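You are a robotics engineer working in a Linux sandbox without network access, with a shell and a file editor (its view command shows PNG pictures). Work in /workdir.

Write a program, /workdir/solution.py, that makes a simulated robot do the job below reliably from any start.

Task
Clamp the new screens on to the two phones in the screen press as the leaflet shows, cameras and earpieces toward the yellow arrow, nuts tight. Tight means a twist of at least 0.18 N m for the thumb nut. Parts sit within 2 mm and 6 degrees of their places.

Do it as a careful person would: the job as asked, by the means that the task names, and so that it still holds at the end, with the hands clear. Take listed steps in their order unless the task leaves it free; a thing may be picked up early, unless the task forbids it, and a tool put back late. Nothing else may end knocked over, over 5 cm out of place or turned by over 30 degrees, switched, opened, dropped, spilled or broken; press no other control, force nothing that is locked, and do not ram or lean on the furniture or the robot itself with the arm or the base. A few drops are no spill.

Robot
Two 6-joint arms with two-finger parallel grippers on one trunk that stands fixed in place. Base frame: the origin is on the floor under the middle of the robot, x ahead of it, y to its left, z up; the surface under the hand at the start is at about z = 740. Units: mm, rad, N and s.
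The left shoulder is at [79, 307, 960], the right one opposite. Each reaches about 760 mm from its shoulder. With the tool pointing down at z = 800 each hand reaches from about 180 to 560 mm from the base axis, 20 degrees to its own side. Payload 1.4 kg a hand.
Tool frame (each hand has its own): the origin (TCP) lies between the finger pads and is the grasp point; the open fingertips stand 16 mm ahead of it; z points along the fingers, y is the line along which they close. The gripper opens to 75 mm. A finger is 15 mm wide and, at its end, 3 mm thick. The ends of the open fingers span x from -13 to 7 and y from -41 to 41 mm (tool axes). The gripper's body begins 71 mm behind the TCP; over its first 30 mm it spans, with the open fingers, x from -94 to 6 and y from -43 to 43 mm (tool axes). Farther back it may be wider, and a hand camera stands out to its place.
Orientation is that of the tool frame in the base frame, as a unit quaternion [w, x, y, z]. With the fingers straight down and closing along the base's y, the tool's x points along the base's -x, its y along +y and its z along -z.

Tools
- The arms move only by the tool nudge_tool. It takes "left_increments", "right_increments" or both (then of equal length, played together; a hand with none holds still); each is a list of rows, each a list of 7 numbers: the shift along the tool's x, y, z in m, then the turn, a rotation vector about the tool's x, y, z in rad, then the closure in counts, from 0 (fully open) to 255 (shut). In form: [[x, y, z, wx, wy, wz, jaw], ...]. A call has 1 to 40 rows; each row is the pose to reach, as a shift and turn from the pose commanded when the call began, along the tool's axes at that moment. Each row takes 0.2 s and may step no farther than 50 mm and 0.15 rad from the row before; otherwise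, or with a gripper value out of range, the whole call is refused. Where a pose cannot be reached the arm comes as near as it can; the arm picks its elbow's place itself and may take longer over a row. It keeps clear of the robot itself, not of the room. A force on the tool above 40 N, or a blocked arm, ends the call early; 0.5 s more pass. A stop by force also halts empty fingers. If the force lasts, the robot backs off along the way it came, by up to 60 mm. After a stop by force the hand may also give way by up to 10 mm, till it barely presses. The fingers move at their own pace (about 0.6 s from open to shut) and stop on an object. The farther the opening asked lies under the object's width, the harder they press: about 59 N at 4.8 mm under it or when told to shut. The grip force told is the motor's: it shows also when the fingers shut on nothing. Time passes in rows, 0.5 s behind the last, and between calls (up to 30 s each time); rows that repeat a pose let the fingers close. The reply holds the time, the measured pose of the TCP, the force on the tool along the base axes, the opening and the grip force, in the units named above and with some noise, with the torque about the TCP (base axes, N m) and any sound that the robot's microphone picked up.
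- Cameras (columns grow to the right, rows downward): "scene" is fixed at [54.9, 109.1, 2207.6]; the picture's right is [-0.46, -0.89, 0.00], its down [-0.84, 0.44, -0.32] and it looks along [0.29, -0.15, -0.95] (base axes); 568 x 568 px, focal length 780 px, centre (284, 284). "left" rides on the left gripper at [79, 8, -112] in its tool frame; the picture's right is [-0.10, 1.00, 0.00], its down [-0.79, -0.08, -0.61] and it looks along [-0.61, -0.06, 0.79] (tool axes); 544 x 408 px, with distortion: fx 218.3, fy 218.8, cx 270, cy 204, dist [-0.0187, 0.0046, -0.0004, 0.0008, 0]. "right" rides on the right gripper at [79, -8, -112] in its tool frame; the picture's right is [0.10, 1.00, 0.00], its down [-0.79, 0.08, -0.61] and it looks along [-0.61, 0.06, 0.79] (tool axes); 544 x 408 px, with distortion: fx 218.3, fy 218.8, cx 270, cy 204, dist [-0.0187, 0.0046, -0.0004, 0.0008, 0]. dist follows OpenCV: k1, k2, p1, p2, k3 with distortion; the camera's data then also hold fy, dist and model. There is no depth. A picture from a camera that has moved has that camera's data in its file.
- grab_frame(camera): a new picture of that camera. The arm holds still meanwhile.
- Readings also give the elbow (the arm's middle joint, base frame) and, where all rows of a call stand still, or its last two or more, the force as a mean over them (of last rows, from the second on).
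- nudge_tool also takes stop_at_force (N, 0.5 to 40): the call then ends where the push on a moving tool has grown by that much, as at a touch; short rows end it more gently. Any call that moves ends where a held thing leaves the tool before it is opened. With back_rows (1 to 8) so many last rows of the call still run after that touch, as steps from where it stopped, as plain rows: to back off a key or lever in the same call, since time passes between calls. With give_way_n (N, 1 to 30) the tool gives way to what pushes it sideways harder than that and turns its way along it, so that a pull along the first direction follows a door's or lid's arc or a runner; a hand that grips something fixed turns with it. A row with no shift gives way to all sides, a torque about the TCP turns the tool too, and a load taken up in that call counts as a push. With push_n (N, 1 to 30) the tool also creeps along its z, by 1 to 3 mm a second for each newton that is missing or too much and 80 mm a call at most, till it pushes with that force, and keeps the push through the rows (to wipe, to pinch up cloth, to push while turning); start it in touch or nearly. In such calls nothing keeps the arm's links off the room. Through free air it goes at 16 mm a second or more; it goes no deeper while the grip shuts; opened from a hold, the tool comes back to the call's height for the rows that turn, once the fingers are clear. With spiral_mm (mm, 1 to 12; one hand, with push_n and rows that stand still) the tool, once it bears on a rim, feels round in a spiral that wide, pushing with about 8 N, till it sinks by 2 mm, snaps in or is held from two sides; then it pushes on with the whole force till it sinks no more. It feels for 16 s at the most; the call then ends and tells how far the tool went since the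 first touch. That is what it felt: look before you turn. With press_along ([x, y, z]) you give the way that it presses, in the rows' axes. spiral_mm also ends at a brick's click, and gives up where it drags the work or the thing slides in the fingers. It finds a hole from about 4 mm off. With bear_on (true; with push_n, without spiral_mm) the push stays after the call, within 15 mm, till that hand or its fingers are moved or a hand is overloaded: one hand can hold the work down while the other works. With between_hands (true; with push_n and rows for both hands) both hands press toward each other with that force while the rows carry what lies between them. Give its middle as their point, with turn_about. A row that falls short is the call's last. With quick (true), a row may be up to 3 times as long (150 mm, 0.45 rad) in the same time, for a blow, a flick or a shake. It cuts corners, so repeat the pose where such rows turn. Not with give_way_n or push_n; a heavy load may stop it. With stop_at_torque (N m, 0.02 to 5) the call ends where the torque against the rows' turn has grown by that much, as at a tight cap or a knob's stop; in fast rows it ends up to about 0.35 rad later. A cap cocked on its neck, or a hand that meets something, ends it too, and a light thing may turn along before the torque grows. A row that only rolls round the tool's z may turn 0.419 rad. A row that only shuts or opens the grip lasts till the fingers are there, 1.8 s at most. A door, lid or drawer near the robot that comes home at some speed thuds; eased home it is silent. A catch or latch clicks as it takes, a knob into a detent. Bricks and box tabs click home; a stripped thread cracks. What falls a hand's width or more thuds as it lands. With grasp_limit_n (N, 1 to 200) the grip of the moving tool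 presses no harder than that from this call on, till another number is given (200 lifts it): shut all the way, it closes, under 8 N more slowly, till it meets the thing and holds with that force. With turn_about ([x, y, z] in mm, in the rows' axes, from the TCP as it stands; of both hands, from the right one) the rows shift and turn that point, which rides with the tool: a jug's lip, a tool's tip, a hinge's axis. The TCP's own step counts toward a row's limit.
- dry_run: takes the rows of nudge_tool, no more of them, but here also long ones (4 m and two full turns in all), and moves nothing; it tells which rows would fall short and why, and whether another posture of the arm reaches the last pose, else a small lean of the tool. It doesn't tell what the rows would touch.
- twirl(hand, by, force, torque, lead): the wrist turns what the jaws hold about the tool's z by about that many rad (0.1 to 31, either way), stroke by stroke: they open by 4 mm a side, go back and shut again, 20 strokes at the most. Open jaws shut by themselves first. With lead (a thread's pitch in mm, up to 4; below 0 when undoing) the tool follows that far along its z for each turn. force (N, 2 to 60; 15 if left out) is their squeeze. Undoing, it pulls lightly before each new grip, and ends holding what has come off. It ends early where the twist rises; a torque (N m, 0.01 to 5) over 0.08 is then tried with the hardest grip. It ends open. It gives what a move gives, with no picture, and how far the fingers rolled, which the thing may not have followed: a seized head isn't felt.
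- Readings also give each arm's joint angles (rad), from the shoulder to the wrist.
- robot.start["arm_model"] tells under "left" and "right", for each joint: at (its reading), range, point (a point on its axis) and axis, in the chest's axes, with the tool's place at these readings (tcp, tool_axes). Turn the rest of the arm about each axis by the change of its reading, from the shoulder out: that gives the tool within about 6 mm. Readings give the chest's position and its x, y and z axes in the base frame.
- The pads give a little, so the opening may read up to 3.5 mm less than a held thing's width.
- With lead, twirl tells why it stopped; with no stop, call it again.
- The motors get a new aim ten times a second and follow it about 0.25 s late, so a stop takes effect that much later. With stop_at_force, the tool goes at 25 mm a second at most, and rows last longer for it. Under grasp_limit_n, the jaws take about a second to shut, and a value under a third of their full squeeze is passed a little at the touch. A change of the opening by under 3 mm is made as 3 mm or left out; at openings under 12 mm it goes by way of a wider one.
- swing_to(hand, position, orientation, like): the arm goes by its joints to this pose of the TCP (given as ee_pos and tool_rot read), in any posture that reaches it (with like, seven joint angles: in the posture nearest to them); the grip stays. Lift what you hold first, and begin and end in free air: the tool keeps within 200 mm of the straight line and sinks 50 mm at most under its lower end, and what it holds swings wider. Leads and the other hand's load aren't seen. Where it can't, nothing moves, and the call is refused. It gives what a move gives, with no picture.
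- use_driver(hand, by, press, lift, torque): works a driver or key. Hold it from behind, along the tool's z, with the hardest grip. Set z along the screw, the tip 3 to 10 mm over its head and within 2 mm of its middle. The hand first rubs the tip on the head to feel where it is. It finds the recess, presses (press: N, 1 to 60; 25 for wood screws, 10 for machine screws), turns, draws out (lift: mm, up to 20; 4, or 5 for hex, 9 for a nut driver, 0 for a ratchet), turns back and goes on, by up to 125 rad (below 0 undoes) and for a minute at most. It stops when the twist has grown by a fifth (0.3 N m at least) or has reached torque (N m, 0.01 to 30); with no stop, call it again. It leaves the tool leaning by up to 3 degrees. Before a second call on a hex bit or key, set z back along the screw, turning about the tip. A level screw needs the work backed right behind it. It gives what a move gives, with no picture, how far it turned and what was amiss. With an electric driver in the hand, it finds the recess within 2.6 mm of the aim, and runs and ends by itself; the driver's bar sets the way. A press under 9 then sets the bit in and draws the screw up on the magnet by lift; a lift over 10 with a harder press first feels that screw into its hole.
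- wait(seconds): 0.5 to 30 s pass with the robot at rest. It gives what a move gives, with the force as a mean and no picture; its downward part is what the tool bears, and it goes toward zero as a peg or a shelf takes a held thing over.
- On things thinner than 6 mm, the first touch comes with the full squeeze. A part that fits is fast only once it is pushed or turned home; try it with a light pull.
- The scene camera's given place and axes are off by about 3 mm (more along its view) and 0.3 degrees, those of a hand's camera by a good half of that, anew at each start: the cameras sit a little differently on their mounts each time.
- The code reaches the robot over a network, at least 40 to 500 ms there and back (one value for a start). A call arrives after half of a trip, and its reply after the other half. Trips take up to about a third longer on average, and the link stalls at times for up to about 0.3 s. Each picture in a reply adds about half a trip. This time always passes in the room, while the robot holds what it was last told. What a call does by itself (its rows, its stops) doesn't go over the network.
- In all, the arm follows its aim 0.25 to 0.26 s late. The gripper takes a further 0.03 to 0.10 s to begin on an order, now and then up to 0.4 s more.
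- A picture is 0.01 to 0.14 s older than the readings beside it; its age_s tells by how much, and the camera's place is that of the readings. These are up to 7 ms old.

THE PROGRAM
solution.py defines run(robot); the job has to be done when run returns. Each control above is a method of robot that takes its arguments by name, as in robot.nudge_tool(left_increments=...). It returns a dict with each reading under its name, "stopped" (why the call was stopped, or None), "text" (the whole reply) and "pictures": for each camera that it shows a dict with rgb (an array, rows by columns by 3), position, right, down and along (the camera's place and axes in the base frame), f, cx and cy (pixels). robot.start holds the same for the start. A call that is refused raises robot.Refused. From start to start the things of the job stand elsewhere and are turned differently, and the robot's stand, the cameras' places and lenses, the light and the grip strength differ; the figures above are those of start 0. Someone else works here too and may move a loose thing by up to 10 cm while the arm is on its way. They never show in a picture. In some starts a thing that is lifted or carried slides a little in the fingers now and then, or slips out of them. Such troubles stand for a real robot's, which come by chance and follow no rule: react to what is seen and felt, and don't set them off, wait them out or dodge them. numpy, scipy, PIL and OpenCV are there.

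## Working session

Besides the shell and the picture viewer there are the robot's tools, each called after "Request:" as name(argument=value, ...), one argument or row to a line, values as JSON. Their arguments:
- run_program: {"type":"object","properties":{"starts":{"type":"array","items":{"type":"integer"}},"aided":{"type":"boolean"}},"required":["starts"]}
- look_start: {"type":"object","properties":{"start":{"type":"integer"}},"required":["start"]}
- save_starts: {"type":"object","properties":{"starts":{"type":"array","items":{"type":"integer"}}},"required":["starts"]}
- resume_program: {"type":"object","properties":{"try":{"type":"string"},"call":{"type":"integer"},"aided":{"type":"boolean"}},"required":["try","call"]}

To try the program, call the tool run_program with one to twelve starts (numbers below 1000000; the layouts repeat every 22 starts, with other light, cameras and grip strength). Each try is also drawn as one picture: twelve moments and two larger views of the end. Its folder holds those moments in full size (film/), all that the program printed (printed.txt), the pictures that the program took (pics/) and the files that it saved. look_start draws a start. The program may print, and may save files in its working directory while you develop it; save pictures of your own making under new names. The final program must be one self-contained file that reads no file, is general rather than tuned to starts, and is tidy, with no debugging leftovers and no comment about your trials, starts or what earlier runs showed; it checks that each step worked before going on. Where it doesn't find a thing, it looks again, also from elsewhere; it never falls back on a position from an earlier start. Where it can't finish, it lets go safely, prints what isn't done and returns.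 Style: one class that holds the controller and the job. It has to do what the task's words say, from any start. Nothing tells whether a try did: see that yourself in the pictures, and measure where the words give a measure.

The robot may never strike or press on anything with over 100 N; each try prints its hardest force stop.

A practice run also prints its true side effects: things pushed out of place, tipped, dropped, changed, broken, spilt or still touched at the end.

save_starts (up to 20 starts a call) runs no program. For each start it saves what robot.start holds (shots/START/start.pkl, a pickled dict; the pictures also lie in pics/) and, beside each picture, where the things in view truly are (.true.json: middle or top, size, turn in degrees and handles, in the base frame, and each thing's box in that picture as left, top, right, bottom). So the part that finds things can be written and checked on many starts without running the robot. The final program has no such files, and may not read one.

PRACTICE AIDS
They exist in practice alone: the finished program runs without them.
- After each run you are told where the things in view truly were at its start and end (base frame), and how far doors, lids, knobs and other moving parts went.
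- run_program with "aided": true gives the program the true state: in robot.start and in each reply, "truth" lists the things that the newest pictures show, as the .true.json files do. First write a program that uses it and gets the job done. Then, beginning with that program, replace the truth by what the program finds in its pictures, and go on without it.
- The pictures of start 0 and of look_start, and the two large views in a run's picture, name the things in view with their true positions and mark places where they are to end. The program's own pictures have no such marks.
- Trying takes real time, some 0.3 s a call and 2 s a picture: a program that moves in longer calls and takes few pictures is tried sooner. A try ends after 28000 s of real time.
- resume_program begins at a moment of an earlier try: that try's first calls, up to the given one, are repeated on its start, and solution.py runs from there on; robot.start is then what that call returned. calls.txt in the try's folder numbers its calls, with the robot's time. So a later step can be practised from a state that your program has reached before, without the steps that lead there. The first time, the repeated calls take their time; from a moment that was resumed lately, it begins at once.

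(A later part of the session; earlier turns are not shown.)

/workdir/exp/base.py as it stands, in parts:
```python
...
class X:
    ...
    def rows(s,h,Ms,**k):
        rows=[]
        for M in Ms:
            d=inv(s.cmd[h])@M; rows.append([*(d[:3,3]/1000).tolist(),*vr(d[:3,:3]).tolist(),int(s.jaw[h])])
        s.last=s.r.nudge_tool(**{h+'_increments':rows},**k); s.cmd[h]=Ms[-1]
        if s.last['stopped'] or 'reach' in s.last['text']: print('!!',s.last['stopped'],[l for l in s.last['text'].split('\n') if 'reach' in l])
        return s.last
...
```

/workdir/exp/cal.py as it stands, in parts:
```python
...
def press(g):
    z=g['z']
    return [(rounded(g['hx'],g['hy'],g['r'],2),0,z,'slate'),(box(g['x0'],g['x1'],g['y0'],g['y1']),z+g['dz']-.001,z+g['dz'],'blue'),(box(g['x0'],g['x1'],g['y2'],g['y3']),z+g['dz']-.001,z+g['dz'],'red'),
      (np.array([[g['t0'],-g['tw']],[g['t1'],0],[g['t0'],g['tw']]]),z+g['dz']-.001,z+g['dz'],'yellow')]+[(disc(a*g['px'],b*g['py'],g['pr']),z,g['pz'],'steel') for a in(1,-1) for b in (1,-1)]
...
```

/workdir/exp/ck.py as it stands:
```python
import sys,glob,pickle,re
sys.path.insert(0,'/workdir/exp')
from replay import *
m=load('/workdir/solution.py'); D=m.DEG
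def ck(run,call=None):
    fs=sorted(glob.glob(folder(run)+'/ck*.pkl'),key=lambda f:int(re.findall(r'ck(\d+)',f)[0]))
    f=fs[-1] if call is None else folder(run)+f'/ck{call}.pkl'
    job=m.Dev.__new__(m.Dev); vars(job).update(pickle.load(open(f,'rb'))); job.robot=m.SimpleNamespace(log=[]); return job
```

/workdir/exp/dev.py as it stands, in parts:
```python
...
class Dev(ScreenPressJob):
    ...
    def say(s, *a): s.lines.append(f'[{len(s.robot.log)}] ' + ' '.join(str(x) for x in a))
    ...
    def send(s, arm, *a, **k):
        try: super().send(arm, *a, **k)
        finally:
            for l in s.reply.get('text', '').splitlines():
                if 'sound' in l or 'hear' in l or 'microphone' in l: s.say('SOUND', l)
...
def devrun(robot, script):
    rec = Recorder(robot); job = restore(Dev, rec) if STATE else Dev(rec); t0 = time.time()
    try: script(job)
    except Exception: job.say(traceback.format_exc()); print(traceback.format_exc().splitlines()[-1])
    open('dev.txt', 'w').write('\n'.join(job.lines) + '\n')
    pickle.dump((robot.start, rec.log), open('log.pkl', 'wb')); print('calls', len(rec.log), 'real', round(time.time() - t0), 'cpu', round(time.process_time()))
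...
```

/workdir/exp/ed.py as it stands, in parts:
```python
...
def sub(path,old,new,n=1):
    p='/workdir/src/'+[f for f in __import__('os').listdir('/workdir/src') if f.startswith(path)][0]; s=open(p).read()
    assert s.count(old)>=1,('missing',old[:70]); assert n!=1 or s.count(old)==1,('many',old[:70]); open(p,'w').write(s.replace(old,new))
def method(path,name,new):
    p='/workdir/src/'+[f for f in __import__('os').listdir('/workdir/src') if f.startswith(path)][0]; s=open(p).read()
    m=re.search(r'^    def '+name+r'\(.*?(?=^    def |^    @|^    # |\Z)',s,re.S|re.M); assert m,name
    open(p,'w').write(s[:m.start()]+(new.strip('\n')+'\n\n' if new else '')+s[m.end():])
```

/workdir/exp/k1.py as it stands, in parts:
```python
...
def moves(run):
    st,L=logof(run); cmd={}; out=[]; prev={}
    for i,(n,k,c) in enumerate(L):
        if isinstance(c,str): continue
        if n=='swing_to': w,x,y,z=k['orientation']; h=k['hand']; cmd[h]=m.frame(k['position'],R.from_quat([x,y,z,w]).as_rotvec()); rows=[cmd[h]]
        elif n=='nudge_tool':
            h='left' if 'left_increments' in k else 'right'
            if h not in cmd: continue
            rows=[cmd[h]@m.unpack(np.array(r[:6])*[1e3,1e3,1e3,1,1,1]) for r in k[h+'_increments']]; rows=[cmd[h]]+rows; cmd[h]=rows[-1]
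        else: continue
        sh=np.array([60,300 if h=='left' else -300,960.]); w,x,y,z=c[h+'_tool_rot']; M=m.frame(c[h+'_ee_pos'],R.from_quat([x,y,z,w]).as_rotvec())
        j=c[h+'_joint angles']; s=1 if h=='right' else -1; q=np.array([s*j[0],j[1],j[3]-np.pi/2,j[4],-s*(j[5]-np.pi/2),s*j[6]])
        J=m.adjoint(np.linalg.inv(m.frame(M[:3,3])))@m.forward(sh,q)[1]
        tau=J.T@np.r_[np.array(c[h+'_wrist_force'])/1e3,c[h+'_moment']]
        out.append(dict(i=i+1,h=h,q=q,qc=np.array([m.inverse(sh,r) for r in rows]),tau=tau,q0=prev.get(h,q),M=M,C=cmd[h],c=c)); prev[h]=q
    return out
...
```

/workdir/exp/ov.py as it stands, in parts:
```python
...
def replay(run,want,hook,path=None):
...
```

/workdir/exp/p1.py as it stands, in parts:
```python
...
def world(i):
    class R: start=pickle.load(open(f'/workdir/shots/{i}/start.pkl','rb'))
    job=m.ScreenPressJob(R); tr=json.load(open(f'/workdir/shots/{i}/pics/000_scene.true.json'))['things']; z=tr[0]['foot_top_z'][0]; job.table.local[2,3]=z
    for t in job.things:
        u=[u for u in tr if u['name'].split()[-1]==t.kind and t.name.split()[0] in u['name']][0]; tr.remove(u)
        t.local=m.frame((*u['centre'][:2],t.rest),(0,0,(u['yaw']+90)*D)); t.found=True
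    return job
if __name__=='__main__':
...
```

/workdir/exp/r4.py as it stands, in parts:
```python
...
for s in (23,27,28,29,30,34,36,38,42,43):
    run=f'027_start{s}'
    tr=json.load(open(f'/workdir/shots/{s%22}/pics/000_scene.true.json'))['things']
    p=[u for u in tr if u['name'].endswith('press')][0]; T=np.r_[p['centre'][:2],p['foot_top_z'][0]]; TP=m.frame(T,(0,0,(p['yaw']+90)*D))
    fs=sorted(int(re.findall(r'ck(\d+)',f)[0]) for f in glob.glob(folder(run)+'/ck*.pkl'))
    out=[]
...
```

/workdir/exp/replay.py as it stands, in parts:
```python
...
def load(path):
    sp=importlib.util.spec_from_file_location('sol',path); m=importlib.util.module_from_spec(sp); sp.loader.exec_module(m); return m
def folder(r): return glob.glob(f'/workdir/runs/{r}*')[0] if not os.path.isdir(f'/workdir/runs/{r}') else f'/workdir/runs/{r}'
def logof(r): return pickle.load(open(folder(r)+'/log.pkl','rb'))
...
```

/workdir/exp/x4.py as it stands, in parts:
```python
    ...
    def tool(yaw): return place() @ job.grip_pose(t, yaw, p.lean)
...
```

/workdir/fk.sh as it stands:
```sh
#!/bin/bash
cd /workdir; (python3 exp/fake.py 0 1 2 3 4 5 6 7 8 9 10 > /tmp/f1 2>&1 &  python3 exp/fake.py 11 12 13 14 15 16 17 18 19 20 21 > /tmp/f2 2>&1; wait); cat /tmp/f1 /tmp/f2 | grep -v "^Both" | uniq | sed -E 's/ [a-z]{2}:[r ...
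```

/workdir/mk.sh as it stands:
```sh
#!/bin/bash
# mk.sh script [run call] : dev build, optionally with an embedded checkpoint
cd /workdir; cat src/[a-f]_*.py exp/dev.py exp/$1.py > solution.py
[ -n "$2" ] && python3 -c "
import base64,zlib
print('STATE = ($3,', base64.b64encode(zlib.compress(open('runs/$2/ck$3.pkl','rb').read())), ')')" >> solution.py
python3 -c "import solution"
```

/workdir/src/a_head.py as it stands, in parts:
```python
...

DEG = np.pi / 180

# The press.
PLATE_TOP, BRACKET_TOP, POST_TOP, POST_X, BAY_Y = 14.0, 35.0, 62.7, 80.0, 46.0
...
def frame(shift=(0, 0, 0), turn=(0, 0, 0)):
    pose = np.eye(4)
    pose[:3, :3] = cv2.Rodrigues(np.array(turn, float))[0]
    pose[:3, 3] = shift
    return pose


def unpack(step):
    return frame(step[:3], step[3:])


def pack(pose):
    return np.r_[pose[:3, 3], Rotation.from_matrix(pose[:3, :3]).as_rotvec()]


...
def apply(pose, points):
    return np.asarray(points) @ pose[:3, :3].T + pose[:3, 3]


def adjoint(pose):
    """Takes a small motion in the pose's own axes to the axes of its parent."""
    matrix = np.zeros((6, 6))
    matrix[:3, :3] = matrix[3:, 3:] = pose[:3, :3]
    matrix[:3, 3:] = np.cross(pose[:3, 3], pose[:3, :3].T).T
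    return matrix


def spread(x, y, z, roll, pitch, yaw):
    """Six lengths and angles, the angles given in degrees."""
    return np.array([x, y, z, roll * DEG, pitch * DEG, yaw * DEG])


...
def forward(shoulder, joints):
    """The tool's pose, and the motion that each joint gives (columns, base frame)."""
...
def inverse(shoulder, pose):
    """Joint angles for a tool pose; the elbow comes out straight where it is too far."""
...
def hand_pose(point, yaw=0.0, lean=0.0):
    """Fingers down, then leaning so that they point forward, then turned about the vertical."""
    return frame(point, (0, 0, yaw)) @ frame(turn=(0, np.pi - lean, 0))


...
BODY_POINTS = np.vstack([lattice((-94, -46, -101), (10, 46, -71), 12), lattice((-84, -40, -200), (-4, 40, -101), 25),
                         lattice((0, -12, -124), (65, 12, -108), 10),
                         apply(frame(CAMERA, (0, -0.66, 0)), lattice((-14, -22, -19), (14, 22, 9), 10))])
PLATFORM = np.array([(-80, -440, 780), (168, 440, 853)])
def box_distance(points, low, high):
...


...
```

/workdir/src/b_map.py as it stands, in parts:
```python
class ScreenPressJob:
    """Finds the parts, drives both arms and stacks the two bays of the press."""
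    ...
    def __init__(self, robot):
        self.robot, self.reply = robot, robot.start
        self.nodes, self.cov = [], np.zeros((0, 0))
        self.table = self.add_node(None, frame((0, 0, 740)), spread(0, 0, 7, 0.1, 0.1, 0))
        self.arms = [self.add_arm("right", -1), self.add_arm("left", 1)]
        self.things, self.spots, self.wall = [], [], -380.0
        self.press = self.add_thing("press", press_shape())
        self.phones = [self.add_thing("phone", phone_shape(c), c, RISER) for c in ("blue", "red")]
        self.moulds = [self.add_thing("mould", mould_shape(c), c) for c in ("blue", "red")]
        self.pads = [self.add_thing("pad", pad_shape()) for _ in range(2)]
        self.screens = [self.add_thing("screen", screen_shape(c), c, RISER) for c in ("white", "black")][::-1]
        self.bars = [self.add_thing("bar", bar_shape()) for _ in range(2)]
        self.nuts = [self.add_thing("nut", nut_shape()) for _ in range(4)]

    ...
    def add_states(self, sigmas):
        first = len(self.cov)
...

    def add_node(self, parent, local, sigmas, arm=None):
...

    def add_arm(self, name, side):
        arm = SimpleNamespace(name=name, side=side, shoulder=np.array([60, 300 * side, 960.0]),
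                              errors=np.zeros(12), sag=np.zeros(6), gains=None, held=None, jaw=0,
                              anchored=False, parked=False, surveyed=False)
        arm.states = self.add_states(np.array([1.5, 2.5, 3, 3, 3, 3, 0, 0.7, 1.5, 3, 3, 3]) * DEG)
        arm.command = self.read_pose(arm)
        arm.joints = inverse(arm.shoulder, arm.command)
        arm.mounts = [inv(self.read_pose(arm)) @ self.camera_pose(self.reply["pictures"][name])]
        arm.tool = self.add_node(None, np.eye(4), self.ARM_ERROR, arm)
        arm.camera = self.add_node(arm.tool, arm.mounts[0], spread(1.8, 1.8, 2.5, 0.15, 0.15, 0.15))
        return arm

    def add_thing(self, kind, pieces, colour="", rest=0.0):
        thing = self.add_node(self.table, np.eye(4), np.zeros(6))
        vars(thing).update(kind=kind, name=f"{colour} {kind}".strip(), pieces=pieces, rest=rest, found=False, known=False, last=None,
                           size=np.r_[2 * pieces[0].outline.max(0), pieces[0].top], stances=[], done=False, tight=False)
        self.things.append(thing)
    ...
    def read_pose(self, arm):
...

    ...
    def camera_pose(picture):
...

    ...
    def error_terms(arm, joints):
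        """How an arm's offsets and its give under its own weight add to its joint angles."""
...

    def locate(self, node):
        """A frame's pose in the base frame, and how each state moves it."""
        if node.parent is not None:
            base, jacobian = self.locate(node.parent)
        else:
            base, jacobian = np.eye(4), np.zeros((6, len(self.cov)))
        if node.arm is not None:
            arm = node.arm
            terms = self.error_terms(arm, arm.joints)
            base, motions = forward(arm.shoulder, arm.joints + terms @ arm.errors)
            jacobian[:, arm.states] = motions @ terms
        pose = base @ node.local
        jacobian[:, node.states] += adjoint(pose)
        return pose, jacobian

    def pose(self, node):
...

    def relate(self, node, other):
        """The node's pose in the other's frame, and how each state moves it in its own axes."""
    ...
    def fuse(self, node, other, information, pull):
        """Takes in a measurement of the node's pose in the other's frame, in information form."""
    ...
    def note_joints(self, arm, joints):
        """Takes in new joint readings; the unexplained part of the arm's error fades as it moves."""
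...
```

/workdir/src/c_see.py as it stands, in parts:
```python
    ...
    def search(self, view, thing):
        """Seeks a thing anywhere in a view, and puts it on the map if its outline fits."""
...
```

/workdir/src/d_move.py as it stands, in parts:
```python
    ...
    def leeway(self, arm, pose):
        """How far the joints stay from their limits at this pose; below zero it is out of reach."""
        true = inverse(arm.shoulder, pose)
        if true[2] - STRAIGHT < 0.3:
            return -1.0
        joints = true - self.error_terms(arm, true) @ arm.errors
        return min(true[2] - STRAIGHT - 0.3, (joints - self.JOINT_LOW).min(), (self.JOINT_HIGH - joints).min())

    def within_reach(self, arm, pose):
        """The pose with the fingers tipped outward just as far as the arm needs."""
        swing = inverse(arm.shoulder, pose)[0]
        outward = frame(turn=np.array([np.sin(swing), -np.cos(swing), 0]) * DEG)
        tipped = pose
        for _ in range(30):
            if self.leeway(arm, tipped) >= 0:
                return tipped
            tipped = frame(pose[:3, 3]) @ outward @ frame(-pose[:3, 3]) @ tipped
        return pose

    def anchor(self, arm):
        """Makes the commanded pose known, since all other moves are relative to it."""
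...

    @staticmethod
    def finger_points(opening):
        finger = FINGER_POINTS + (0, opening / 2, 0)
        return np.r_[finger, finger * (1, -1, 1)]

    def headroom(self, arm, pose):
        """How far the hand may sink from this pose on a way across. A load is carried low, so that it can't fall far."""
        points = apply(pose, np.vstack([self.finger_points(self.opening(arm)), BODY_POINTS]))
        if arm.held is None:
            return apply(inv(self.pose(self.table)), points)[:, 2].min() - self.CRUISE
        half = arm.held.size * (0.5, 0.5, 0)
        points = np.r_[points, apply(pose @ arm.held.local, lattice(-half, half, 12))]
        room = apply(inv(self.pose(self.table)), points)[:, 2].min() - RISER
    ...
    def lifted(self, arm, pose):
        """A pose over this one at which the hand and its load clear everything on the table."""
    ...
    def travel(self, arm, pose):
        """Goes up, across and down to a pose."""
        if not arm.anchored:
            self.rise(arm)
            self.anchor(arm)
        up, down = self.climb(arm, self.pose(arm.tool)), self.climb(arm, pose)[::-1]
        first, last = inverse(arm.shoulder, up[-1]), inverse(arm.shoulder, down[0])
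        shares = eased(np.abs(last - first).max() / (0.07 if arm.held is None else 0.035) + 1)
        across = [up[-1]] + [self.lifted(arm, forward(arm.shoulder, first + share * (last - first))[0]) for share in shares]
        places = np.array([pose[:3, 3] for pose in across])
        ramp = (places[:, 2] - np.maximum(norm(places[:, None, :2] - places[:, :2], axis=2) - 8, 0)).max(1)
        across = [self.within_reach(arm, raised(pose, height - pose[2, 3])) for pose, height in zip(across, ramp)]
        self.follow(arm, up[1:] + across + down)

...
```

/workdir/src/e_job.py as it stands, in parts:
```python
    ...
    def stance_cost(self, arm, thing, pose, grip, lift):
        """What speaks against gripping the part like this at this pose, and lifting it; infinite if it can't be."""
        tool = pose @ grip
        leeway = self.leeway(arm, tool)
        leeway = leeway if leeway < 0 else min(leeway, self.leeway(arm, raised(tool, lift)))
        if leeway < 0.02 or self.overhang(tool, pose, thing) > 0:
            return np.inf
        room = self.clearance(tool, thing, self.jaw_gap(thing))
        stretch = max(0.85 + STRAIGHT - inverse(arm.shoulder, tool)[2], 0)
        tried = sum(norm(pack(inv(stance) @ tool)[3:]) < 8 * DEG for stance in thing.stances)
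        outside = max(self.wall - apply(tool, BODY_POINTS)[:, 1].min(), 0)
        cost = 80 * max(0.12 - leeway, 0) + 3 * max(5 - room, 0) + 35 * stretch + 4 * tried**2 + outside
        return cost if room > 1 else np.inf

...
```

```bash
cd /workdir/exp && cat replay.py | head -60; cat > r5.py <<'E'
import sys; from ov import *
import json
for s in map(int,sys.argv[1:]):
    run=f'027_start{s}'; rows=[]
    def hook(m,job,v,k):
        if job.press.found and len(v.fits)>(v.arm.held is not None):
            rel,J=job.relate(v.arm.tool,job.press)
            rows.append((k,v.arm.name,v.arm.joints.copy(),rel,J@job.cov@J.T,v.arm.held is not None and v.arm.held.kind,job.reply[v.arm.name+'_joint angles']))
    replay(run,set(range(1,440)),hook)
    pickle.dump(rows,open(f'/tmp/rows{s}.pkl','wb')); print(s,len(rows))
E
(python3 r5.py 28 43 23 30 38 & python3 r5.py 42 29 27 34 36; wait) 2>&1 | tail -20
```

```text
"""usage: replay.py RUN [call numbers to draw]; replays the log through the program kept in the run folder (or the current one with --cur)."""
import sys,pickle,glob,importlib.util,os
import numpy as np, cv2
def load(path):
    sp=importlib.util.spec_from_file_location('sol',path); m=importlib.util.module_from_spec(sp); sp.loader.exec_module(m); return m
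def folder(r): return glob.glob(f'/workdir/runs/{r}*')[0] if not os.path.isdir(f'/workdir/runs/{r}') else f'/workdir/runs/{r}'
def logof(r): return pickle.load(open(folder(r)+'/log.pkl','rb'))
def decode(c): return {**c,'pictures':{a:{**b,'rgb':cv2.imdecode(b['rgb'],1)} for a,b in c['pictures'].items()}}
class End(BaseException): pass
class Play:
    class Refused(Exception): pass
    def __init__(s,r,stop=10**9): s.start,s.all=logof(r); s.log=[]; s.stop=stop
    def __getattr__(s,n):
        def f(**k):
            if len(s.log)>=min(len(s.all),s.stop): raise End
            m,_,c=s.all[len(s.log)]
            if m!=n: print('diverged at',len(s.log),m,n); raise End
            s.log.append(0)
            if isinstance(c,str): raise s.Refused(c)
            return decode(c)
        return f
def overlay(m,job,view,sc=2):
    im=cv2.resize(np.ascontiguousarray(view.picture['rgb']),None,fx=sc,fy=sc,interpolation=cv2.INTER_CUBIC); dr=job.draw_labels(view)
    for t in job.things:
        if not t.found: continue
        e,_=job.visible_edges(view,t,dr)
        if len(e.points)==0: continue
        M=job.relate(t,view.arm.camera)[0]; uv,_=job.trace(view,M,e.points,e.along); f,o,g=job.match_edges(view,e,M,1.5)
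        for a,b,gg in zip(uv,f,g):
            x,y=np.round((a+.5)*sc-.5).astype(int); im[y:y+1+(sc>2),x:x+1+(sc>2)]=(0,255,0) if gg and np.linalg.norm(a-b)<.6 else (255,255,0) if gg else (255,0,255)
    return im
if __name__=='__main__':
    args=[a for a in sys.argv[2:] if not a.startswith('--')]; want=list(map(int,args)); zoom='--zoom' in sys.argv; ims=[]
    if '--raw' in sys.argv:
        _,L=logof(sys.argv[1])
        for k in want:
            while not L[k-1][0]=='grab_frame': k-=1
            sc=4 if zoom else 2; ims.append(cv2.resize(list(decode(L[k-1][2])['pictures'].values())[0]['rgb'],None,fx=sc,fy=sc,interpolation=cv2.INTER_CUBIC))
    else:
        m=load('/workdir/solution.py'); rb=Play(sys.argv[1],max(want) if want else 10**9)
        class J(m.Dev):
            def track(s,view,*a,**k):
                super().track(view,*a,**k)
                if len(rb.log) in want: ims.append(overlay(m,s,view,4 if zoom else 2))
        job=m.restore(J,rb) if m.STATE else J(rb)
        try: m.script(job)
        except (End,RuntimeError) as e: print('end',repr(e))
        open('/workdir/v/replay.txt','w').write('\n'.join(job.lines)+'\n')
    if ims:
        ims=[im[420:980,720:1440] if zoom else im[:570,130:950] for im in ims]
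        if len(ims)>1: ims+=[ims[0]*0]*(len(ims)%2); ims=[np.hstack(ims[i:i+2]) for i in range(0,len(ims),2)]
        cv2.imwrite('/workdir/v/a.png',np.vstack(ims)[...,::-1])
42 121
29 204
27 194
34 123
36 193
28 188
43 149
23 97
30 193
38 177
```

```bash
cd /workdir/exp && cat > r6.py <<'E'
from ck import *
import json
from scipy.optimize import least_squares
from types import SimpleNamespace as NS
for s in (23,27,28,29,30,34,36,38,42,43):
    rows=pickle.load(open(f'/tmp/rows{s}.pkl','rb'))
    tr=json.load(open(f'/workdir/shots/{s%22}/pics/000_scene.true.json'))['things']
    p=[u for u in tr if u['name'].endswith('press')][0]; T=np.r_[p['centre'][:2],p['foot_top_z'][0]]; TP=m.frame(T,(0,0,(p['yaw']+90)*D))
    for h,side in (('right',-1),('left',1)):
        R=[r for r in rows if r[1]==h]; K=[]
        for r in R:
            if not K or np.linalg.norm(r[2]-K[-1][2])>0.08: K.append(r)
        if len(K)<8: continue
        arm=NS(shoulder=np.array([60,300*side,960.])); terms=[m.ScreenPressJob.error_terms(arm,r[2]) for r in K]
        sig=np.r_[np.array([1.5, 2.5, 3, 3, 3, 3, 0.01, 0.7, 1.5, 3, 3, 3])*D]
        def res(x,sb,st):
            o=[m.pack(np.linalg.inv(m.unpack(x[24:30]*m.spread(.3,.3,.3,.1,.1,.3))@m.forward(arm.shoulder+x[12:15]*sb,r[2]+t@(x[:12]*sig))[0]@m.unpack(x[18:24]*st))@TP@r[3])/m.spread(1,1,1,.2,.2,.2) for r,t in zip(K,terms)]
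            return np.r_[np.ravel(o),x]
        out=f'{s} {h[0]} n={len(K)}'
        for sb,st in ((0,0),(15,0)):
            f=least_squares(res,np.zeros(30),args=(sb,st*m.spread(1,1,1,.2,.2,.2)),max_nfev=4); e=f.fun[:-30].reshape(-1,6)*[1,1,1,.2,.2,.2]
            out+=f' | {2*f.cost:.0f} rms {np.round(e.std(0),2).tolist()}'+(f' base {f.x[12:15]*sb}' if sb else '')
        E=np.array([(TP@r[3])[:3,3]-m.forward(arm.shoulder,r[2])[0][:3,3] for r in K])
        print(out,'first',E[0],flush=True)
E
python3 r6.py
```

```text
23 r n=51 | 383 rms [0.96, 1.08, 1.11, 0.29, 0.14, 0.13] | 173 rms [0.62, 0.78, 0.65, 0.15, 0.11, 0.13] base [16.2  6.4 -4. ] first [ 1.3 -3.7 -1.6]
27 r n=60 | 295 rms [0.79, 0.96, 1.09, 0.16, 0.13, 0.12] | 172 rms [0.51, 0.91, 0.66, 0.14, 0.08, 0.12] base [7.6 0.  8.4] first [ 0.2 -1.3 10. ]
27 l n=10 | 98 rms [1.17, 0.89, 1.2, 0.23, 0.18, 0.23] | 35 rms [0.74, 0.31, 0.84, 0.08, 0.1, 0.19] base [14.4  3.2  6.2] first [0.6 6.1 7.1]
28 r n=89 | 1213 rms [1.53, 1.27, 1.8, 0.36, 0.25, 0.21] | 542 rms [0.92, 0.8, 1.02, 0.24, 0.16, 0.18] base [ 20.3  -3.2 -10.2] first [ 0.3 -0.4 -5.9]
29 r n=24 | 120 rms [1.16, 0.76, 0.62, 0.13, 0.16, 0.15] | 72 rms [0.56, 0.65, 0.46, 0.15, 0.09, 0.14] base [-1.4 -3.3  6.3] first [ 0.8 -0.8  6.8]
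29 l n=22 | 432 rms [1.83, 2.39, 1.64, 0.25, 0.3, 0.28] | 195 rms [0.95, 1.14, 0.98, 0.17, 0.26, 0.27] base [23.3  6.1  1.7] first [-1.1 10.   6. ]
30 r n=57 | 284 rms [0.83, 1.01, 1.07, 0.16, 0.12, 0.13] | 154 rms [0.61, 0.92, 0.68, 0.11, 0.08, 0.12] base [13.3 -1.2  5.7] first [ 0.8 -5.3  6.7]
30 l n=14 | 67 rms [0.51, 1.06, 0.63, 0.06, 0.09, 0.12] | 40 rms [0.79, 0.57, 0.49, 0.09, 0.09, 0.15] base [-11.3  -3.9   6.2] first [-2.9 -6.7  5.9]
34 r n=59 | 215 rms [0.69, 0.64, 0.61, 0.19, 0.12, 0.15] | 155 rms [0.58, 0.62, 0.44, 0.13, 0.11, 0.15] base [ 9.8  3.2 -3.7] first [-0.8 -2.4 -0.8]
36 r n=58 | 255 rms [0.66, 1.06, 0.82, 0.18, 0.11, 0.14] | 183 rms [0.63, 1.02, 0.65, 0.12, 0.09, 0.13] base [13.   0.9  2.8] first [-1. -1.  7.]
36 l n=16 | 77 rms [1.42, 0.66, 0.67, 0.11, 0.1, 0.1] | 41 rms [0.84, 0.49, 0.56, 0.09, 0.13, 0.11] base [-4.1  8.4  4. ] first [-0.2 -4.1  5.9]
38 r n=38 | 278 rms [1.09, 0.71, 1.54, 0.18, 0.19, 0.17] | 161 rms [0.45, 0.78, 0.86, 0.19, 0.12, 0.14] base [-3.9 -7.1 -8.6] first [-0.6  2.5 -6.8]
38 l n=33 | 179 rms [1.15, 0.56, 1.03, 0.11, 0.22, 0.09] | 100 rms [0.51, 0.6, 0.57, 0.13, 0.15, 0.08] base [-2.8  6.5 -9.5] first [-0.3 -5.7 -9.8]
42 r n=32 | 304 rms [1.79, 0.93, 1.24, 0.16, 0.2, 0.21] | 122 rms [0.48, 0.91, 0.58, 0.16, 0.11, 0.21] base [-2.3 -3.1 13.3] first [-1.1  0.9 13.8]
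42 l n=23 | 308 rms [1.52, 1.24, 1.64, 0.29, 0.34, 0.09] | 148 rms [1.15, 0.73, 0.73, 0.22, 0.28, 0.1] base [ 9.2 -0.7 13.3] first [ 0.6  3.5 12.6]
43 r n=46 | 262 rms [0.92, 1.16, 1.05, 0.15, 0.13, 0.15] | 170 rms [0.55, 0.95, 0.73, 0.16, 0.08, 0.13] base [-3.6 -9.3 -2.2] first [ 0.4  2.6 -0.4]
43 l n=16 | 58 rms [0.94, 0.83, 0.48, 0.06, 0.11, 0.08] | 45 rms [0.9, 0.73, 0.5, 0.07, 0.11, 0.09] base [-8.1  2.3 -0.8] first [-4.2 -4.6 -0.8]
```

```bash
cd /workdir/exp && python3 - <<'E'
s=open('r6.py').read()
s=s.replace("for sb,st in ((0,0),(15,0)):","for sb,st in ((15,0),):").replace("print(out,'first',E[0],flush=True)","""st0=logof(f'027_start{s}')[0]; j=m.ScreenPressJob.__new__(m.ScreenPressJob); j.reply=st0; arm.name=h; o=[]
        for P0 in (j.read_pose(arm),m.hand_pose((300,300*side,950)),m.hand_pose((400,300*side,800)),m.hand_pose((400,150*side,800)),m.hand_pose((400,0,800)),m.hand_pose((650,0,760),-.4*side,.8)):
            q=m.inverse(arm.shoulder,P0); o.append((m.forward(arm.shoulder+f.x[12:15]*15,q+m.ScreenPressJob.error_terms(arm,q)@(f.x[:12]*sig))[0][:3,3]-P0[:3,3]))
        ALL.append(np.array(o)-(0,0,o[0][2]))""").replace("for s in (23","ALL=[]\nfor s in (23")+"\nprint(np.sqrt((np.array(ALL)**2).mean(0)))\n"
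open('r7.py','w').write(s)
E
python3 r7.py
```

```text
[[ 6.9  6.6  0. ]
 [ 6.3  3.7  1.1]
 [ 5.7  3.7  0.7]
 [ 5.7  5.1  1. ]
 [ 6.2  7.2  2.1]
 [ 3.9  7.3 10.1]]
```

```bash
cd /workdir/exp && sed -i 's/o.append((m.forward(arm.shoulder+f.x\[12:15\]\*15,q+m.ScreenPressJob.error_terms(arm,q)@(f.x\[:12\]\*sig))\[0\]\[:3,3\]/o.append(((m.unpack(f.x[24:30]*m.spread(.3,.3,.3,.1,.1,.3))@m.forward(arm.shoulder+f.x[12:15]*15,q+m.ScreenPressJob.error_terms(arm,q)@(f.x[:12]*sig))[0])[:3,3]/' r7.py && sed -i 's/        ALL.append/        print(s,h,np.round(f.x[:12]*sig\/D,1),f.x[12:15]*15,f.x[27:30]*[.1,.1,.3]); ALL.append/' r7.py && python3 r7.py
```

```text
23 right [ 0.2  0.4  0.2  1.5 -2.2 -2.1 -0.   0.3 -0.1  2.7  0.9 -0. ] [16.2  6.4 -4. ] [ 0.  -0.6  0. ]
27 right [ 0.3  0.2  0.1  0.2 -0.6 -0.2 -0.   0.2  0.1  1.2  3.7 -0. ] [7.6 0.  8.4] [ 0.  -0.4  0. ]
27 left [ 0.5 -0.1  0.2  3.  -0.3 -3.1 -0.   0.8 -0.2  1.7  0.   0. ] [14.4  3.2  6.2] [ 0.1 -0.1 -0. ]
28 right [-0.6  0.1  0.5  2.2  2.1  0.3  0.   0.3  0.4  2.4  0.9 -0. ] [ 20.3  -3.2 -10.2] [-0.1 -0.5  0. ]
29 right [ 0.6 -0.4  0.4 -2.6 -0.7 -0.7  0.   0.8 -0.4  2.7  1.7  0. ] [-1.4 -3.3  6.3] [-0.1 -0.4  0. ]
29 left [ 0.5  0.6 -0.8  5.6 -0.3  0.8 -0.   0.4  0.6  4.1 -3.1  0. ] [23.3  6.1  1.7] [ 0.3 -0.3 -0. ]
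30 right [ 0.7  0.2  0.4  1.5 -0.3 -4.1 -0.   0.1  0.2  1.5  1.2 -0. ] [13.3 -1.2  5.7] [ 0.1 -0.3  0.1]
30 left [ 0.4 -0.6  0.8 -3.2  1.3 -0.4  0.   0.8 -0.3  1.3 -1.4 -0. ] [-11.3  -3.9   6.2] [ 0.2 -0.2  0. ]
34 right [ 0.5 -0.  -0.1  0.8 -3.   2.   0.   0.4 -0.1  3.1  0.7 -0. ] [ 9.8  3.2 -3.7] [-0.  -0.4  0. ]
36 right [-0.1  0.1 -0.1  2.1 -0.5  3.   0.   0.3  0.1  1.4  1.8  0. ] [13.   0.9  2.8] [ 0.1 -0.3  0. ]
36 left [-0.5 -0.7  0.4 -2.3 -0.1 -2.7 -0.   0.6  0.6  0.9  0.3  0. ] [-4.1  8.4  4. ] [ 0.2 -0.1 -0. ]
38 right [-0.3  0.4  0.3 -3.   0.5  3.  -0.   0.1  0.4  0.8 -1.2  0. ] [-3.9 -7.1 -8.6] [-0.3 -0.5 -0. ]
38 left [ 0.   0.1  0.5 -3.5 -0.9  1.2 -0.   0.1  0.3  1.9  1.3  0. ] [-2.8  6.5 -9.5] [ 0.3 -0.4  0. ]
42 right [-0.  -0.8  0.9 -2.7  1.1 -2.8  0.   0.8 -0.4  1.3 -2.4  0. ] [-2.3 -3.1 13.3] [-0.1 -0.3 -0. ]
42 left [-0.6  0.7 -0.3  1.4  3.2  0.3  0.   0.1  0.   1.4  2.2  0. ] [ 9.2 -0.7 13.3] [ 0.1 -0.3 -0. ]
43 right [-0.1  0.2  0.1 -2.9  1.8 -1.8  0.   0.3  0.2  0.8  2.6  0. ] [-3.6 -9.3 -2.2] [-0.3 -0.4 -0. ]
43 left [ 1.3 -0.7  0.8 -2.4 -2.7 -0.5  0.   0.8 -0.1  0.3  1.5 -0. ] [-8.1  2.3 -0.8] [ 0.2 -0.1  0.1]
[[3.1 5.7 0. ]
 [2.  2.  1.4]
 [2.1 1.6 1. ]
 [1.7 4.1 0.7]
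 [2.7 6.6 1.7]
 [2.9 6.  9. ]]
```

```bash
cd /workdir && cat exp/ed.py && cp -r src /tmp/src_bak1 && cd exp && python3 - <<'E'
from ed import *
sub('b','''        self.table = self.add_node(None, frame((0, 0, 740))''','''        self.floor = self.add_node(None, np.eye(4), np.zeros(6))
        self.table = self.add_node(self.floor, frame((0, 0, 740))''')
method('b','add_arm','''    def add_arm(self, name, side):
        """An arm with unknown errors, which add up to a few mm only in front of its shoulder."""
        arm = SimpleNamespace(name=name, side=side, shoulder=np.array([60, 300 * side, 960.0]),
                              errors=np.zeros(12), sag=np.zeros(6), gains=None, held=None, jaw=0,
                              anchored=False, parked=False, surveyed=False)
        arm.states = self.add_states(np.array([0.8, 1, 1, 3, 3, 3, 0, 0.7, 0.7, 2.5, 2.5, 2.5]) * DEG)
        arm.command = self.read_pose(arm)
        arm.mounts = [inv(arm.command) @ self.camera_pose(self.reply["pictures"][name])]
        arm.foot = self.add_node(self.floor, frame(arm.shoulder), spread(15, 15, 15, 0.3, 0.3, 0))
        arm.tool = self.add_node(arm.foot, np.eye(4), self.ARM_ERROR, arm)
        arm.camera = self.add_node(arm.tool, arm.mounts[0], spread(1.8, 1.8, 2.5, 0.15, 0.15, 0.15))
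        arm.joints = inverse(ORIGIN, hand_pose((290, 0, -80)))
        self.fuse(arm.tool, self.floor, np.diag([1, 1, 1, 0, 0, 0]) / 2.5**2, np.zeros(6))
        self.note_joints(arm, inverse(arm.shoulder, arm.command))
        return arm
''')
sub('b','''            base, motions = forward(arm.shoulder, arm.joints + terms @ arm.errors)
            jacobian[:, arm.states] = motions @ terms
''','''            tool, motions = forward(ORIGIN, arm.joints + terms @ arm.errors)
            jacobian[:, arm.states] = adjoint(base) @ motions @ terms
            base = base @ tool
''')
sub('a','DEG = np.pi / 180\n','DEG = np.pi / 180\nORIGIN = (0, 0, 0)\n')
method('d','aim','''    @staticmethod
    def posture(arm, pose):
        """The true joint angles for a pose of the tool."""
        return inverse(ORIGIN, inv(arm.foot.local) @ pose)

    def aim(self, arm, pose):
        """The joint readings at which the tool truly has this pose."""
        joints = true = self.posture(arm, pose @ inv(arm.tool.local))
        for _ in range(2):
            joints = true - self.error_terms(arm, joints) @ arm.errors
        return joints
''')
sub('d','true = inverse(arm.shoulder, pose)\n','true = self.posture(arm, pose)\n')
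sub('d','swing = inverse(arm.shoulder, pose)[0]','swing = self.posture(arm, pose)[0]')
sub('d','inverse(arm.shoulder, up[-1]), inverse(arm.shoulder, down[0])','self.posture(arm, up[-1]), self.posture(arm, down[0])')
sub('d','''        across = [up[-1]] + [self.lifted(arm, forward(arm.shoulder, first + share * (last - first))[0]) for share in shares]
''','''        across = [up[-1]] + [self.lifted(arm, arm.foot.local @ forward(ORIGIN, first + share * (last - first))[0])
                             for share in shares]
''')
sub('e','inverse(arm.shoulder, tool)[2]','self.posture(arm, tool)[2]')
E
cd ..; grep -n "inverse(arm.shoulder\|forward(arm.shoulder" src/*.py | cut -c1-170; head -8 src/d_move.py; ./mk.sh x5
```

```text
import re
def sub(path,old,new,n=1):
    p='/workdir/src/'+[f for f in __import__('os').listdir('/workdir/src') if f.startswith(path)][0]; s=open(p).read()
    assert s.count(old)>=1,('missing',old[:70]); assert n!=1 or s.count(old)==1,('many',old[:70]); open(p,'w').write(s.replace(old,new))
def method(path,name,new):
    p='/workdir/src/'+[f for f in __import__('os').listdir('/workdir/src') if f.startswith(path)][0]; s=open(p).read()
    m=re.search(r'^    def '+name+r'\(.*?(?=^    def |^    @|^    # |\Z)',s,re.S|re.M); assert m,name
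    open(p,'w').write(s[:m.start()]+(new.strip('\n')+'\n\n' if new else '')+s[m.end():])
src/b_map.py:58:        self.note_joints(arm, inverse(arm.shoulder, arm.command))
src/b_map.py:83:        pose, motions = forward(arm.shoulder, joints)
src/c_see.py:8:        self.note_joints(arm, inverse(arm.shoulder, camera @ inv(np.mean(arm.mounts, 0))))
src/d_move.py:36:        pose = forward(arm.shoulder, np.clip(arm.joints + arm.sag, self.JOINT_LOW, self.JOINT_HIGH))[0]
src/d_move.py:40:        self.note_joints(arm, inverse(arm.shoulder, self.read_pose(arm)))
src/d_move.py:49:            self.note_joints(arm, inverse(arm.shoulder, self.read_pose(arm)))
src/d_move.py:60:        pose, motions = forward(arm.shoulder, joints)
src/d_move.py:66:        commands = [inverse(arm.shoulder, arm.command)]
src/d_move.py:74:            step = pack(inv(forward(arm.shoulder, before)[0]) @ forward(arm.shoulder, after)[0])
src/d_move.py:76:            poses += [forward(arm.shoulder, joints)[0] for joints in np.linspace(before, after, count + 1)[1:]]
    # Moving. A step that goes wrong raises RuntimeError, and the part is tried again.

    @staticmethod
    def posture(arm, pose):
        """The true joint angles for a pose of the tool."""
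        return inverse(ORIGIN, inv(arm.foot.local) @ pose)

    def aim(self, arm, pose):
```

```bash
cd /workdir/exp && cat > r8.py <<'E'
import sys; from ov import *
import json
for s in map(int,sys.argv[1:]):
    run=f'027_start{s}'; rows=[]
    tr=json.load(open(f'/workdir/shots/{s%22}/pics/000_scene.true.json'))['things']
    p=[u for u in tr if u['name'].endswith('press')][0]; T=np.r_[p['centre'][:2],p['foot_top_z'][0]]
    first=min(int(re.findall(r'ck(\d+)',f)[0]) for f in glob.glob(folder(run)+'/ck*.pkl'))
    def hook(m,job,v,k): rows.append((k,(job.pose(job.press)[:3,3]-T).round().astype(int).tolist(),sum(t.found for t in job.things)))
    replay(run,set(range(1,first+22)),hook,'/workdir/solution.py')
    print(s,first,[r for r in rows if r[0]>first][:1],rows[-1])
E
(python3 r8.py 28 43 23 30 38 & python3 r8.py 42 29 27 34 36; wait) 2>&1 | tail -20
```

```text
    for arm in self.arms:
               ^^^^^^^^^
AttributeError: 'J' object has no attribute 'arms'
Traceback (most recent call last):
  File "/workdir/exp/r8.py", line 9, in <module>
    replay(run,set(range(1,first+22)),hook,'/workdir/solution.py')
    ~~~~~~^^^^^^^^^^^^^^^^^^^^^^^^^^^^^^^^^^^^^^^^^^^^^^^^^^^^^^^^
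  File "/workdir/exp/ov.py", line 11, in replay
    job=m.restore(J,rb) if m.STATE else J(rb)
                                        ~^^^^
  File "/workdir/solution.py", line 301, in __init__
    self.arms = [self.add_arm("right", -1), self.add_arm("left", 1)]
                 ~~~~~~~~~~~~^^^^^^^^^^^^^
  File "/workdir/solution.py", line 337, in add_arm
    self.fuse(arm.tool, self.floor, np.diag([1, 1, 1, 0, 0, 0]) / 2.5**2, np.zeros(6))
    ~~~~~~~~~^^^^^^^^^^^^^^^^^^^^^^^^^^^^^^^^^^^^^^^^^^^^^^^^^^^^^^^^^^^^^^^^^^^^^^^^^
  File "/workdir/solution.py", line 413, in fuse
    for arm in self.arms:
               ^^^^^^^^^
AttributeError: 'J' object has no attribute 'arms'
```

```bash
cd /workdir/exp && python3 - <<'E'
from ed import *
sub('b','''        self.arms = [self.add_arm("right", -1), self.add_arm("left", 1)]
        self.things, self.spots, self.wall = [], [], -380.0
''','''        self.arms, self.things, self.spots, self.wall = [], [], [], -380.0
        self.add_arm("right", -1)
        self.add_arm("left", 1)
''')
sub('b','''        arm.joints = inverse(ORIGIN, hand_pose((290, 0, -80)))
''','''        arm.joints = inverse(ORIGIN, hand_pose((290, 0, -80)))
        self.arms.append(arm)
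''')
sub('b','''arm.command))
        return arm
''','''arm.command))
''')
E
cd ..; ./mk.sh x5; cd exp; (python3 r8.py 28 43 23 30 38 & python3 r8.py 42 29 27 34 36; wait) 2>&1 | tail -20
```

```text
42 16 [(18, [2, -4, -13], 15)] (26, [3, -5, -13], 15)
29 14 [(17, [2, -2, -7], 15)] (33, [3, -2, -7], 15)
27 14 [(17, [-1, -2, -10], 15)] (35, [-1, -2, -9], 15)
34 14 [(17, [3, 0, 0], 15)] (35, [2, 0, 0], 15)
36 14 [(17, [-2, -1, -5], 15)] (34, [-2, -1, -5], 15)
28 14 [(17, [-3, 0, 6], 15)] (34, [-3, 0, 7], 15)
43 14 [(17, [-1, -1, 2], 15)] (35, [-1, -2, 2], 15)
23 23 [(25, [1, 3, 2], 15)] (43, [0, 2, 2], 15)
30 14 [(17, [3, -1, -6], 15)] (35, [4, -3, -5], 15)
38 16 [(18, [-5, 0, 9], 15)] (36, [-5, 1, 9], 15)
```

```bash
cd /workdir && cat > exp/x7.py <<'E'
def script(job):
    import re
    rb = job.robot
    for arm, y in ((job.arms[0], -120), (job.arms[1], 20)):
        job.anchor(arm)
        for jaw in (105, 0) if arm.side < 0 else (105,):
            arm.jaw = jaw; job.send(arm, [arm.command] * 2)
            for yaw, lean, z in ((90, 0, 750), (90, 0, 775), (90, 0, 790), (75, 0, 760), (105, 0, 760), (90, -20, 760), (90, 20, 760), (0, 0, 765), (0, -10, 765), (0, 0, 745), (0, -20, 765), (45, 0, 760)):
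                poses = [hand_pose((x, y, z), -arm.side * yaw * DEG, lean * DEG) for x in np.arange(277, 158, -3)]
                rows = [[*(pack(inv(arm.command) @ p) / (1000, 1000, 1000, 1, 1, 1)).tolist(), jaw] for p in poses]
                r = rb.dry_run(**{arm.name + '_increments': rows})
                t = r['text']; job.say(t)
                k = re.search(r'rows? (\d+)', t)
                if not k: print(arm.name, jaw, yaw, lean, z, 'none'); continue
                p = poses[int(k.group(1)) - 1]; P = np.r_[job.finger_points(75 * (1 - jaw / 255)), BODY_POINTS]; d = box_distance(apply(p, P), *PLATFORM)
                print(arm.name[0], jaw, yaw, lean, z, p[0, 3], round(d.min(), 1), P[d.argmin()].round(), 'body' in t)
def run(robot): devrun(robot, script)
E
./mk.sh x7
```

```text
(no output)
```

Request:
run_program(
  starts=[12],
  aided=true,
)

```text
start 12: the program ran to its end; ended at 10 s after 41 calls; force stops 0; side effects: none; picture: runs/029_start12/film.png
truly, at the start (base frame, mm): screen press middle [392.0, -173.0, 772.0], turned -103.0 degrees; blue phone mould middle [459.0, -11.0, 751.0], turned -84.0 degrees; screenless blue phone middle [310.0, 146.0, 755.0], turned -93.0 degrees; black phone screen middle [462.0, 139.0, 753.0], turned -93.0 degrees; pressure pad middle [284.0, 39.0, 744.0], turned 84.0 degrees; pressure bar middle [193.0, -131.0, 745.0], turned -6.0 degrees; red phone mould middle [462.0, -357.0, 751.0], turned 78.0 degrees; screenless red phone middle [285.0, -445.0, 755.0], turned -95.0 degrees; white phone screen middle [436.0, -459.0, 753.0], turned -95.0 degrees; pressure pad middle [238.0, -308.0, 744.0], turned -100.0 degrees; pressure bar middle [254.0, -149.0, 745.0], turned -9.0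 degrees; thumb nut middle [585.0, 91.0, 748.0], turned -99.0 degrees; thumb nut middle [573.0, -149.0, 748.0], turned 171.0 degrees; thumb nut middle [529.0, -211.0, 748.0], turned 148.0 degrees; thumb nut middle [531.0, -270.0, 748.0], turned -103.0 degrees; brown parts mat middle [386.0, 143.0, 746.0], turned -93.0 degrees
truly, at the end (base frame, mm): screen press middle [392.0, -173.0, 772.0], turned -103.0 degrees; blue phone mould middle [459.0, -11.0, 751.0], turned -84.0 degrees; screenless blue phone middle [310.0, 146.0, 755.0], turned -93.0 degrees; black phone screen middle [462.0, 139.0, 753.0], turned -93.0 degrees; pressure pad middle [284.0, 39.0, 744.0], turned 84.0 degrees; pressure bar middle [193.0, -131.0, 745.0], turned -6.0 degrees; red phone mould middle [462.0, -357.0, 751.0], turned 78.0 degrees; screenless red phone middle [285.0, -445.0, 755.0], turned -95.0 degrees; white phone screen middle [436.0, -459.0, 753.0], turned -95.0 degrees; pressure pad middle [238.0, -308.0, 744.0], turned -100.0 degrees; pressure bar middle [254.0, -149.0, 745.0], turned -9.0 degrees; thumb nut middle [585.0, 91.0, 748.0], turned -99.0 degrees; thumb nut middle [573.0, -149.0, 748.0], turned 171.0 degrees; thumb nut middle [529.0, -211.0, 748.0], turned 148.0 degrees; thumb nut middle [531.0, -270.0, 748.0], turned -103.0 degrees; brown parts mat middle [386.0, 143.0, 746.0], turned -93.0 degrees
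r 105 90 0 750 277.0 63.0 [ -94.   46. -101.] False
r 105 90 0 775 277.0 63.0 [-94.  46. -71.] False
r 105 90 0 790 277.0 63.5 [-94.  46. -71.] False
r 105 75 0 760 277.0 62.0 [ 10.  46. -91.] False
r 105 105 0 760 277.0 40.2 [-94.  46. -91.] False
r 105 90 -20 760 277.0 63.0 [ -94.   46. -101.] False
r 105 90 20 760 208.0 -6.0 [-48.  46. -71.] True
r 105 0 0 765 166.0 -12.0 [ 10. -46. -71.] True
r 105 0 -10 765 160.0 -9.7 [  7.  22. -30.] True
r 105 0 0 745 253.0 -4.3 [  90.  -22. -104.] True
right 105 0 -20 765 none
r 105 45 0 760 229.0 3.3 [ 85.   4. -96.] False
r 0 90 0 750 277.0 48.5 [-52.  60. -50.] False
r 0 90 0 775 277.0 48.5 [-52.  60. -50.] False
r 0 90 0 790 277.0 48.5 [-52.  60. -50.] False
r 0 75 0 760 277.0 48.7 [  7.  60. -50.] False
r 0 105 0 760 277.0 35.3 [-59.  60. -60.] False
r 0 90 -20 760 277.0 48.5 [-52.  60. -50.] False
r 0 90 20 760 223.0 -5.5 [-52.  60. -50.] True
r 0 0 0 765 166.0 -12.0 [ 10. -46. -71.] True
r 0 0 -10 765 160.0 -9.7 [  7.  38. -30.] True
r 0 0 0 745 253.0 -4.3 [  90.  -22. -104.] True
right 0 0 -20 765 none
r 0 45 0 760 229.0 3.3 [ 85.   4. -96.] False
l 105 90 0 750 208.0 -6.0 [-94. -46. -91.] True
l 105 90 0 775 208.0 -6.0 [-94. -46. -71.] True
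l 105 90 0 790 208.0 -5.1 [-52. -45. -50.] True
l 105 75 0 760 208.0 -7.0 [ 10. -46. -81.] True
l 105 105 0 760 229.0 -7.8 [-94. -46. -81.] True
l 105 90 -20 760 208.0 -6.0 [ -94.  -46. -101.] True
l 105 90 20 760 208.0 -6.0 [-48. -46. -71.] True
l 105 0 0 765 166.0 -12.0 [ 10. -46. -71.] True
l 105 0 -10 765 160.0 -9.7 [  7.  22. -30.] True
l 105 0 0 745 253.0 -4.3 [  90.  -22. -104.] True
left 105 0 -20 765 none
l 105 45 0 760 196.0 -11.6 [ 10. -46. -81.] True
calls 41 real 13 cpu 1
```

```bash
cd /workdir && sed -n '1,2p;12,13p' runs/029_start12/dev.txt | cut -c1-700; grep -B12 -A6 "TROUBLE the left arm fell" runs/027_start38/dev.txt | cut -c1-170
```

```text
[3] right hand would fall short: row 1, 2, 3, 4, 5, 6, 7, 8, 9, 10, 11, 12, 13, 14, 15, 16, 17, 18, 19, 20, 21, 22, 23, 24, 25, 26, 27, 28, 29, 30, 31, 32, 33, 34, 35, 36, 37, 38, 39, 40 (row 1: the arm would meet the other arm; short by 16.0 mm and 0.087 rad; no clear posture reaches the last pose from here)
[4] right hand would fall short: row 1, 2, 3, 4, 5, 6, 7, 8, 9, 10, 11, 12, 13, 14, 15, 16, 17, 18, 19, 20, 21, 22, 23, 24, 25, 26, 27, 28, 29, 30, 31, 32, 33, 34, 35, 36, 37, 38, 39, 40 (row 1: the arm would meet the other arm; short by 55.0 mm and 0.297 rad; no clear posture reaches the last pose from here)
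[14] right hand would fall short: row 17, 18, 19, 20, 21, 22, 23, 24, 25, 26, 27, 28, 29, 30, 31, 32, 33, 34, 35, 36, 37, 38, 39, 40 (row 17: the arm would meet the other arm; short by 3.0 mm and 0.0 rad; no clear posture reaches the last pose from here)
[16] right hand would fall short: row 1, 2, 3, 4, 5, 6, 7, 8, 9, 10, 11, 12, 13, 14, 15, 16, 17, 18, 19, 20, 21, 22, 23, 24, 25, 26, 27, 28, 29, 30, 31, 32, 33, 34, 35, 36, 37, 38, 39, 40 (row 1: the arm would meet the other arm; short by 16.0 mm and 0.087 rad; no clear posture reaches the last pose from here)
[234]       drive l 13 want [  1  31  32 -63  -2   1] miss [ 0  2 -5  6  2  2] sag [ 1 -7  4 -5  1  1]
[235]       see bar:1.00/0 blumou:0.99/0 pad:0.99/0 redmou:0.94/0 pad:0.93/0 nut:1.00/0 [   2.2   -0.1   16.5 -179.7    0.1    7.7]
[235] LOWERED bar [ 0.5 -0.   0.2 -0.1 -0.1 -0.2] F [array([3.1, 0.9, 0.4]), array([ 1.4, -0.6,  1.6])]
[236]       drive l 1 want [0 0 0 0 0 0] miss [-1  1 -3  2  1  0] sag [ 1 -7  4 -5  1  1]
[237]    jaws 44.0 44.4 0.0
[238]       drive l 6 want [  0 -64 -76 140   0   0] miss [  1   0  12 -10  -1   5] sag [ 1 -7  4 -5  1  1]
[239]       see pre:0.97/0 bar:1.00/0 blumou:0.93/0 redmou:0.94/0 pad:1.00/0 nut:0.98/0 nut:0.99/0 
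[239] SEATED bar [ 0.4 -0.2  0.2  0.1  0.1 -0. ] F [array([2.8, 2.3, 0.1]), array([ 0. ,  1.3, -3.3])]
[239] PICK bar left lean 5 cost 5 [ 0.9 -0.  18.5] at [233.6  16.7 744.2]
[240]       drive l 25 want [-592 -245  551 -301  -77 1129] miss [-2 -3 -5  4  0  0] sag [ 1 -7  4 -5  1  1]
[241]       see bar:0.99/3 redmou:1.00/0 pad:1.00/0 nut:0.77/0 
[242]       drive l 14 want [  11   99   63 -165   -4   10] miss [  8 -26  -3  27 -14  12] sag [ 1 -7  4 -5  1  1]
[242] TROUBLE the left arm fell short
[243]       drive l 9 want [   0 -155 -103  257    0    0] miss [ -4  14  12 -15   3  -1] sag [ 1 -7  4 -5  1  1]
[243] PICK bar right lean 10 cost 6 [-1.8  0.  19. ] at [233.7  16.5 744.1]
[244]       drive l 3 want [  0 -12 -13  25   0   0] miss [ -1  12  13 -14   1  -3] sag [ 1 -7  4 -5  1  1]
[246]       drive l 29 want [1604 -429   34  454   67 -532] miss [  1 -10   3  -8   3   0] sag [ 1 -7  4 -5  1  1]
[247]       drive r 2 want [0 0 0 0 0 0] miss [0 0 0 0 0 0] sag [  0  -2   9 -10   0  -1]
[249]       drive r 23 want [1006  646 -160 -637   75 -431] miss [  2   0   5 -10   2  -2] sag [  0  -2   9 -10   0  -1]
```

```bash
cd /workdir && ./mk.sh x5 && sed -i 's/^    return job$/    import os\n    for a in job.arms: a.foot.local[0,3]+=float(os.environ.get("DX",0)); a.errors[3]=float(os.environ.get("DX",0))\/240; a.foot.local[2,3]+=float(os.environ.get("DZ",0))\n    return job/' exp/p1.py && time DX=-12 DZ=10 ./fk.sh
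```

```text
Still running in the background as job /tmp/bash_jobs.1000/39b2ff9bd1ea (pid 7187).
```

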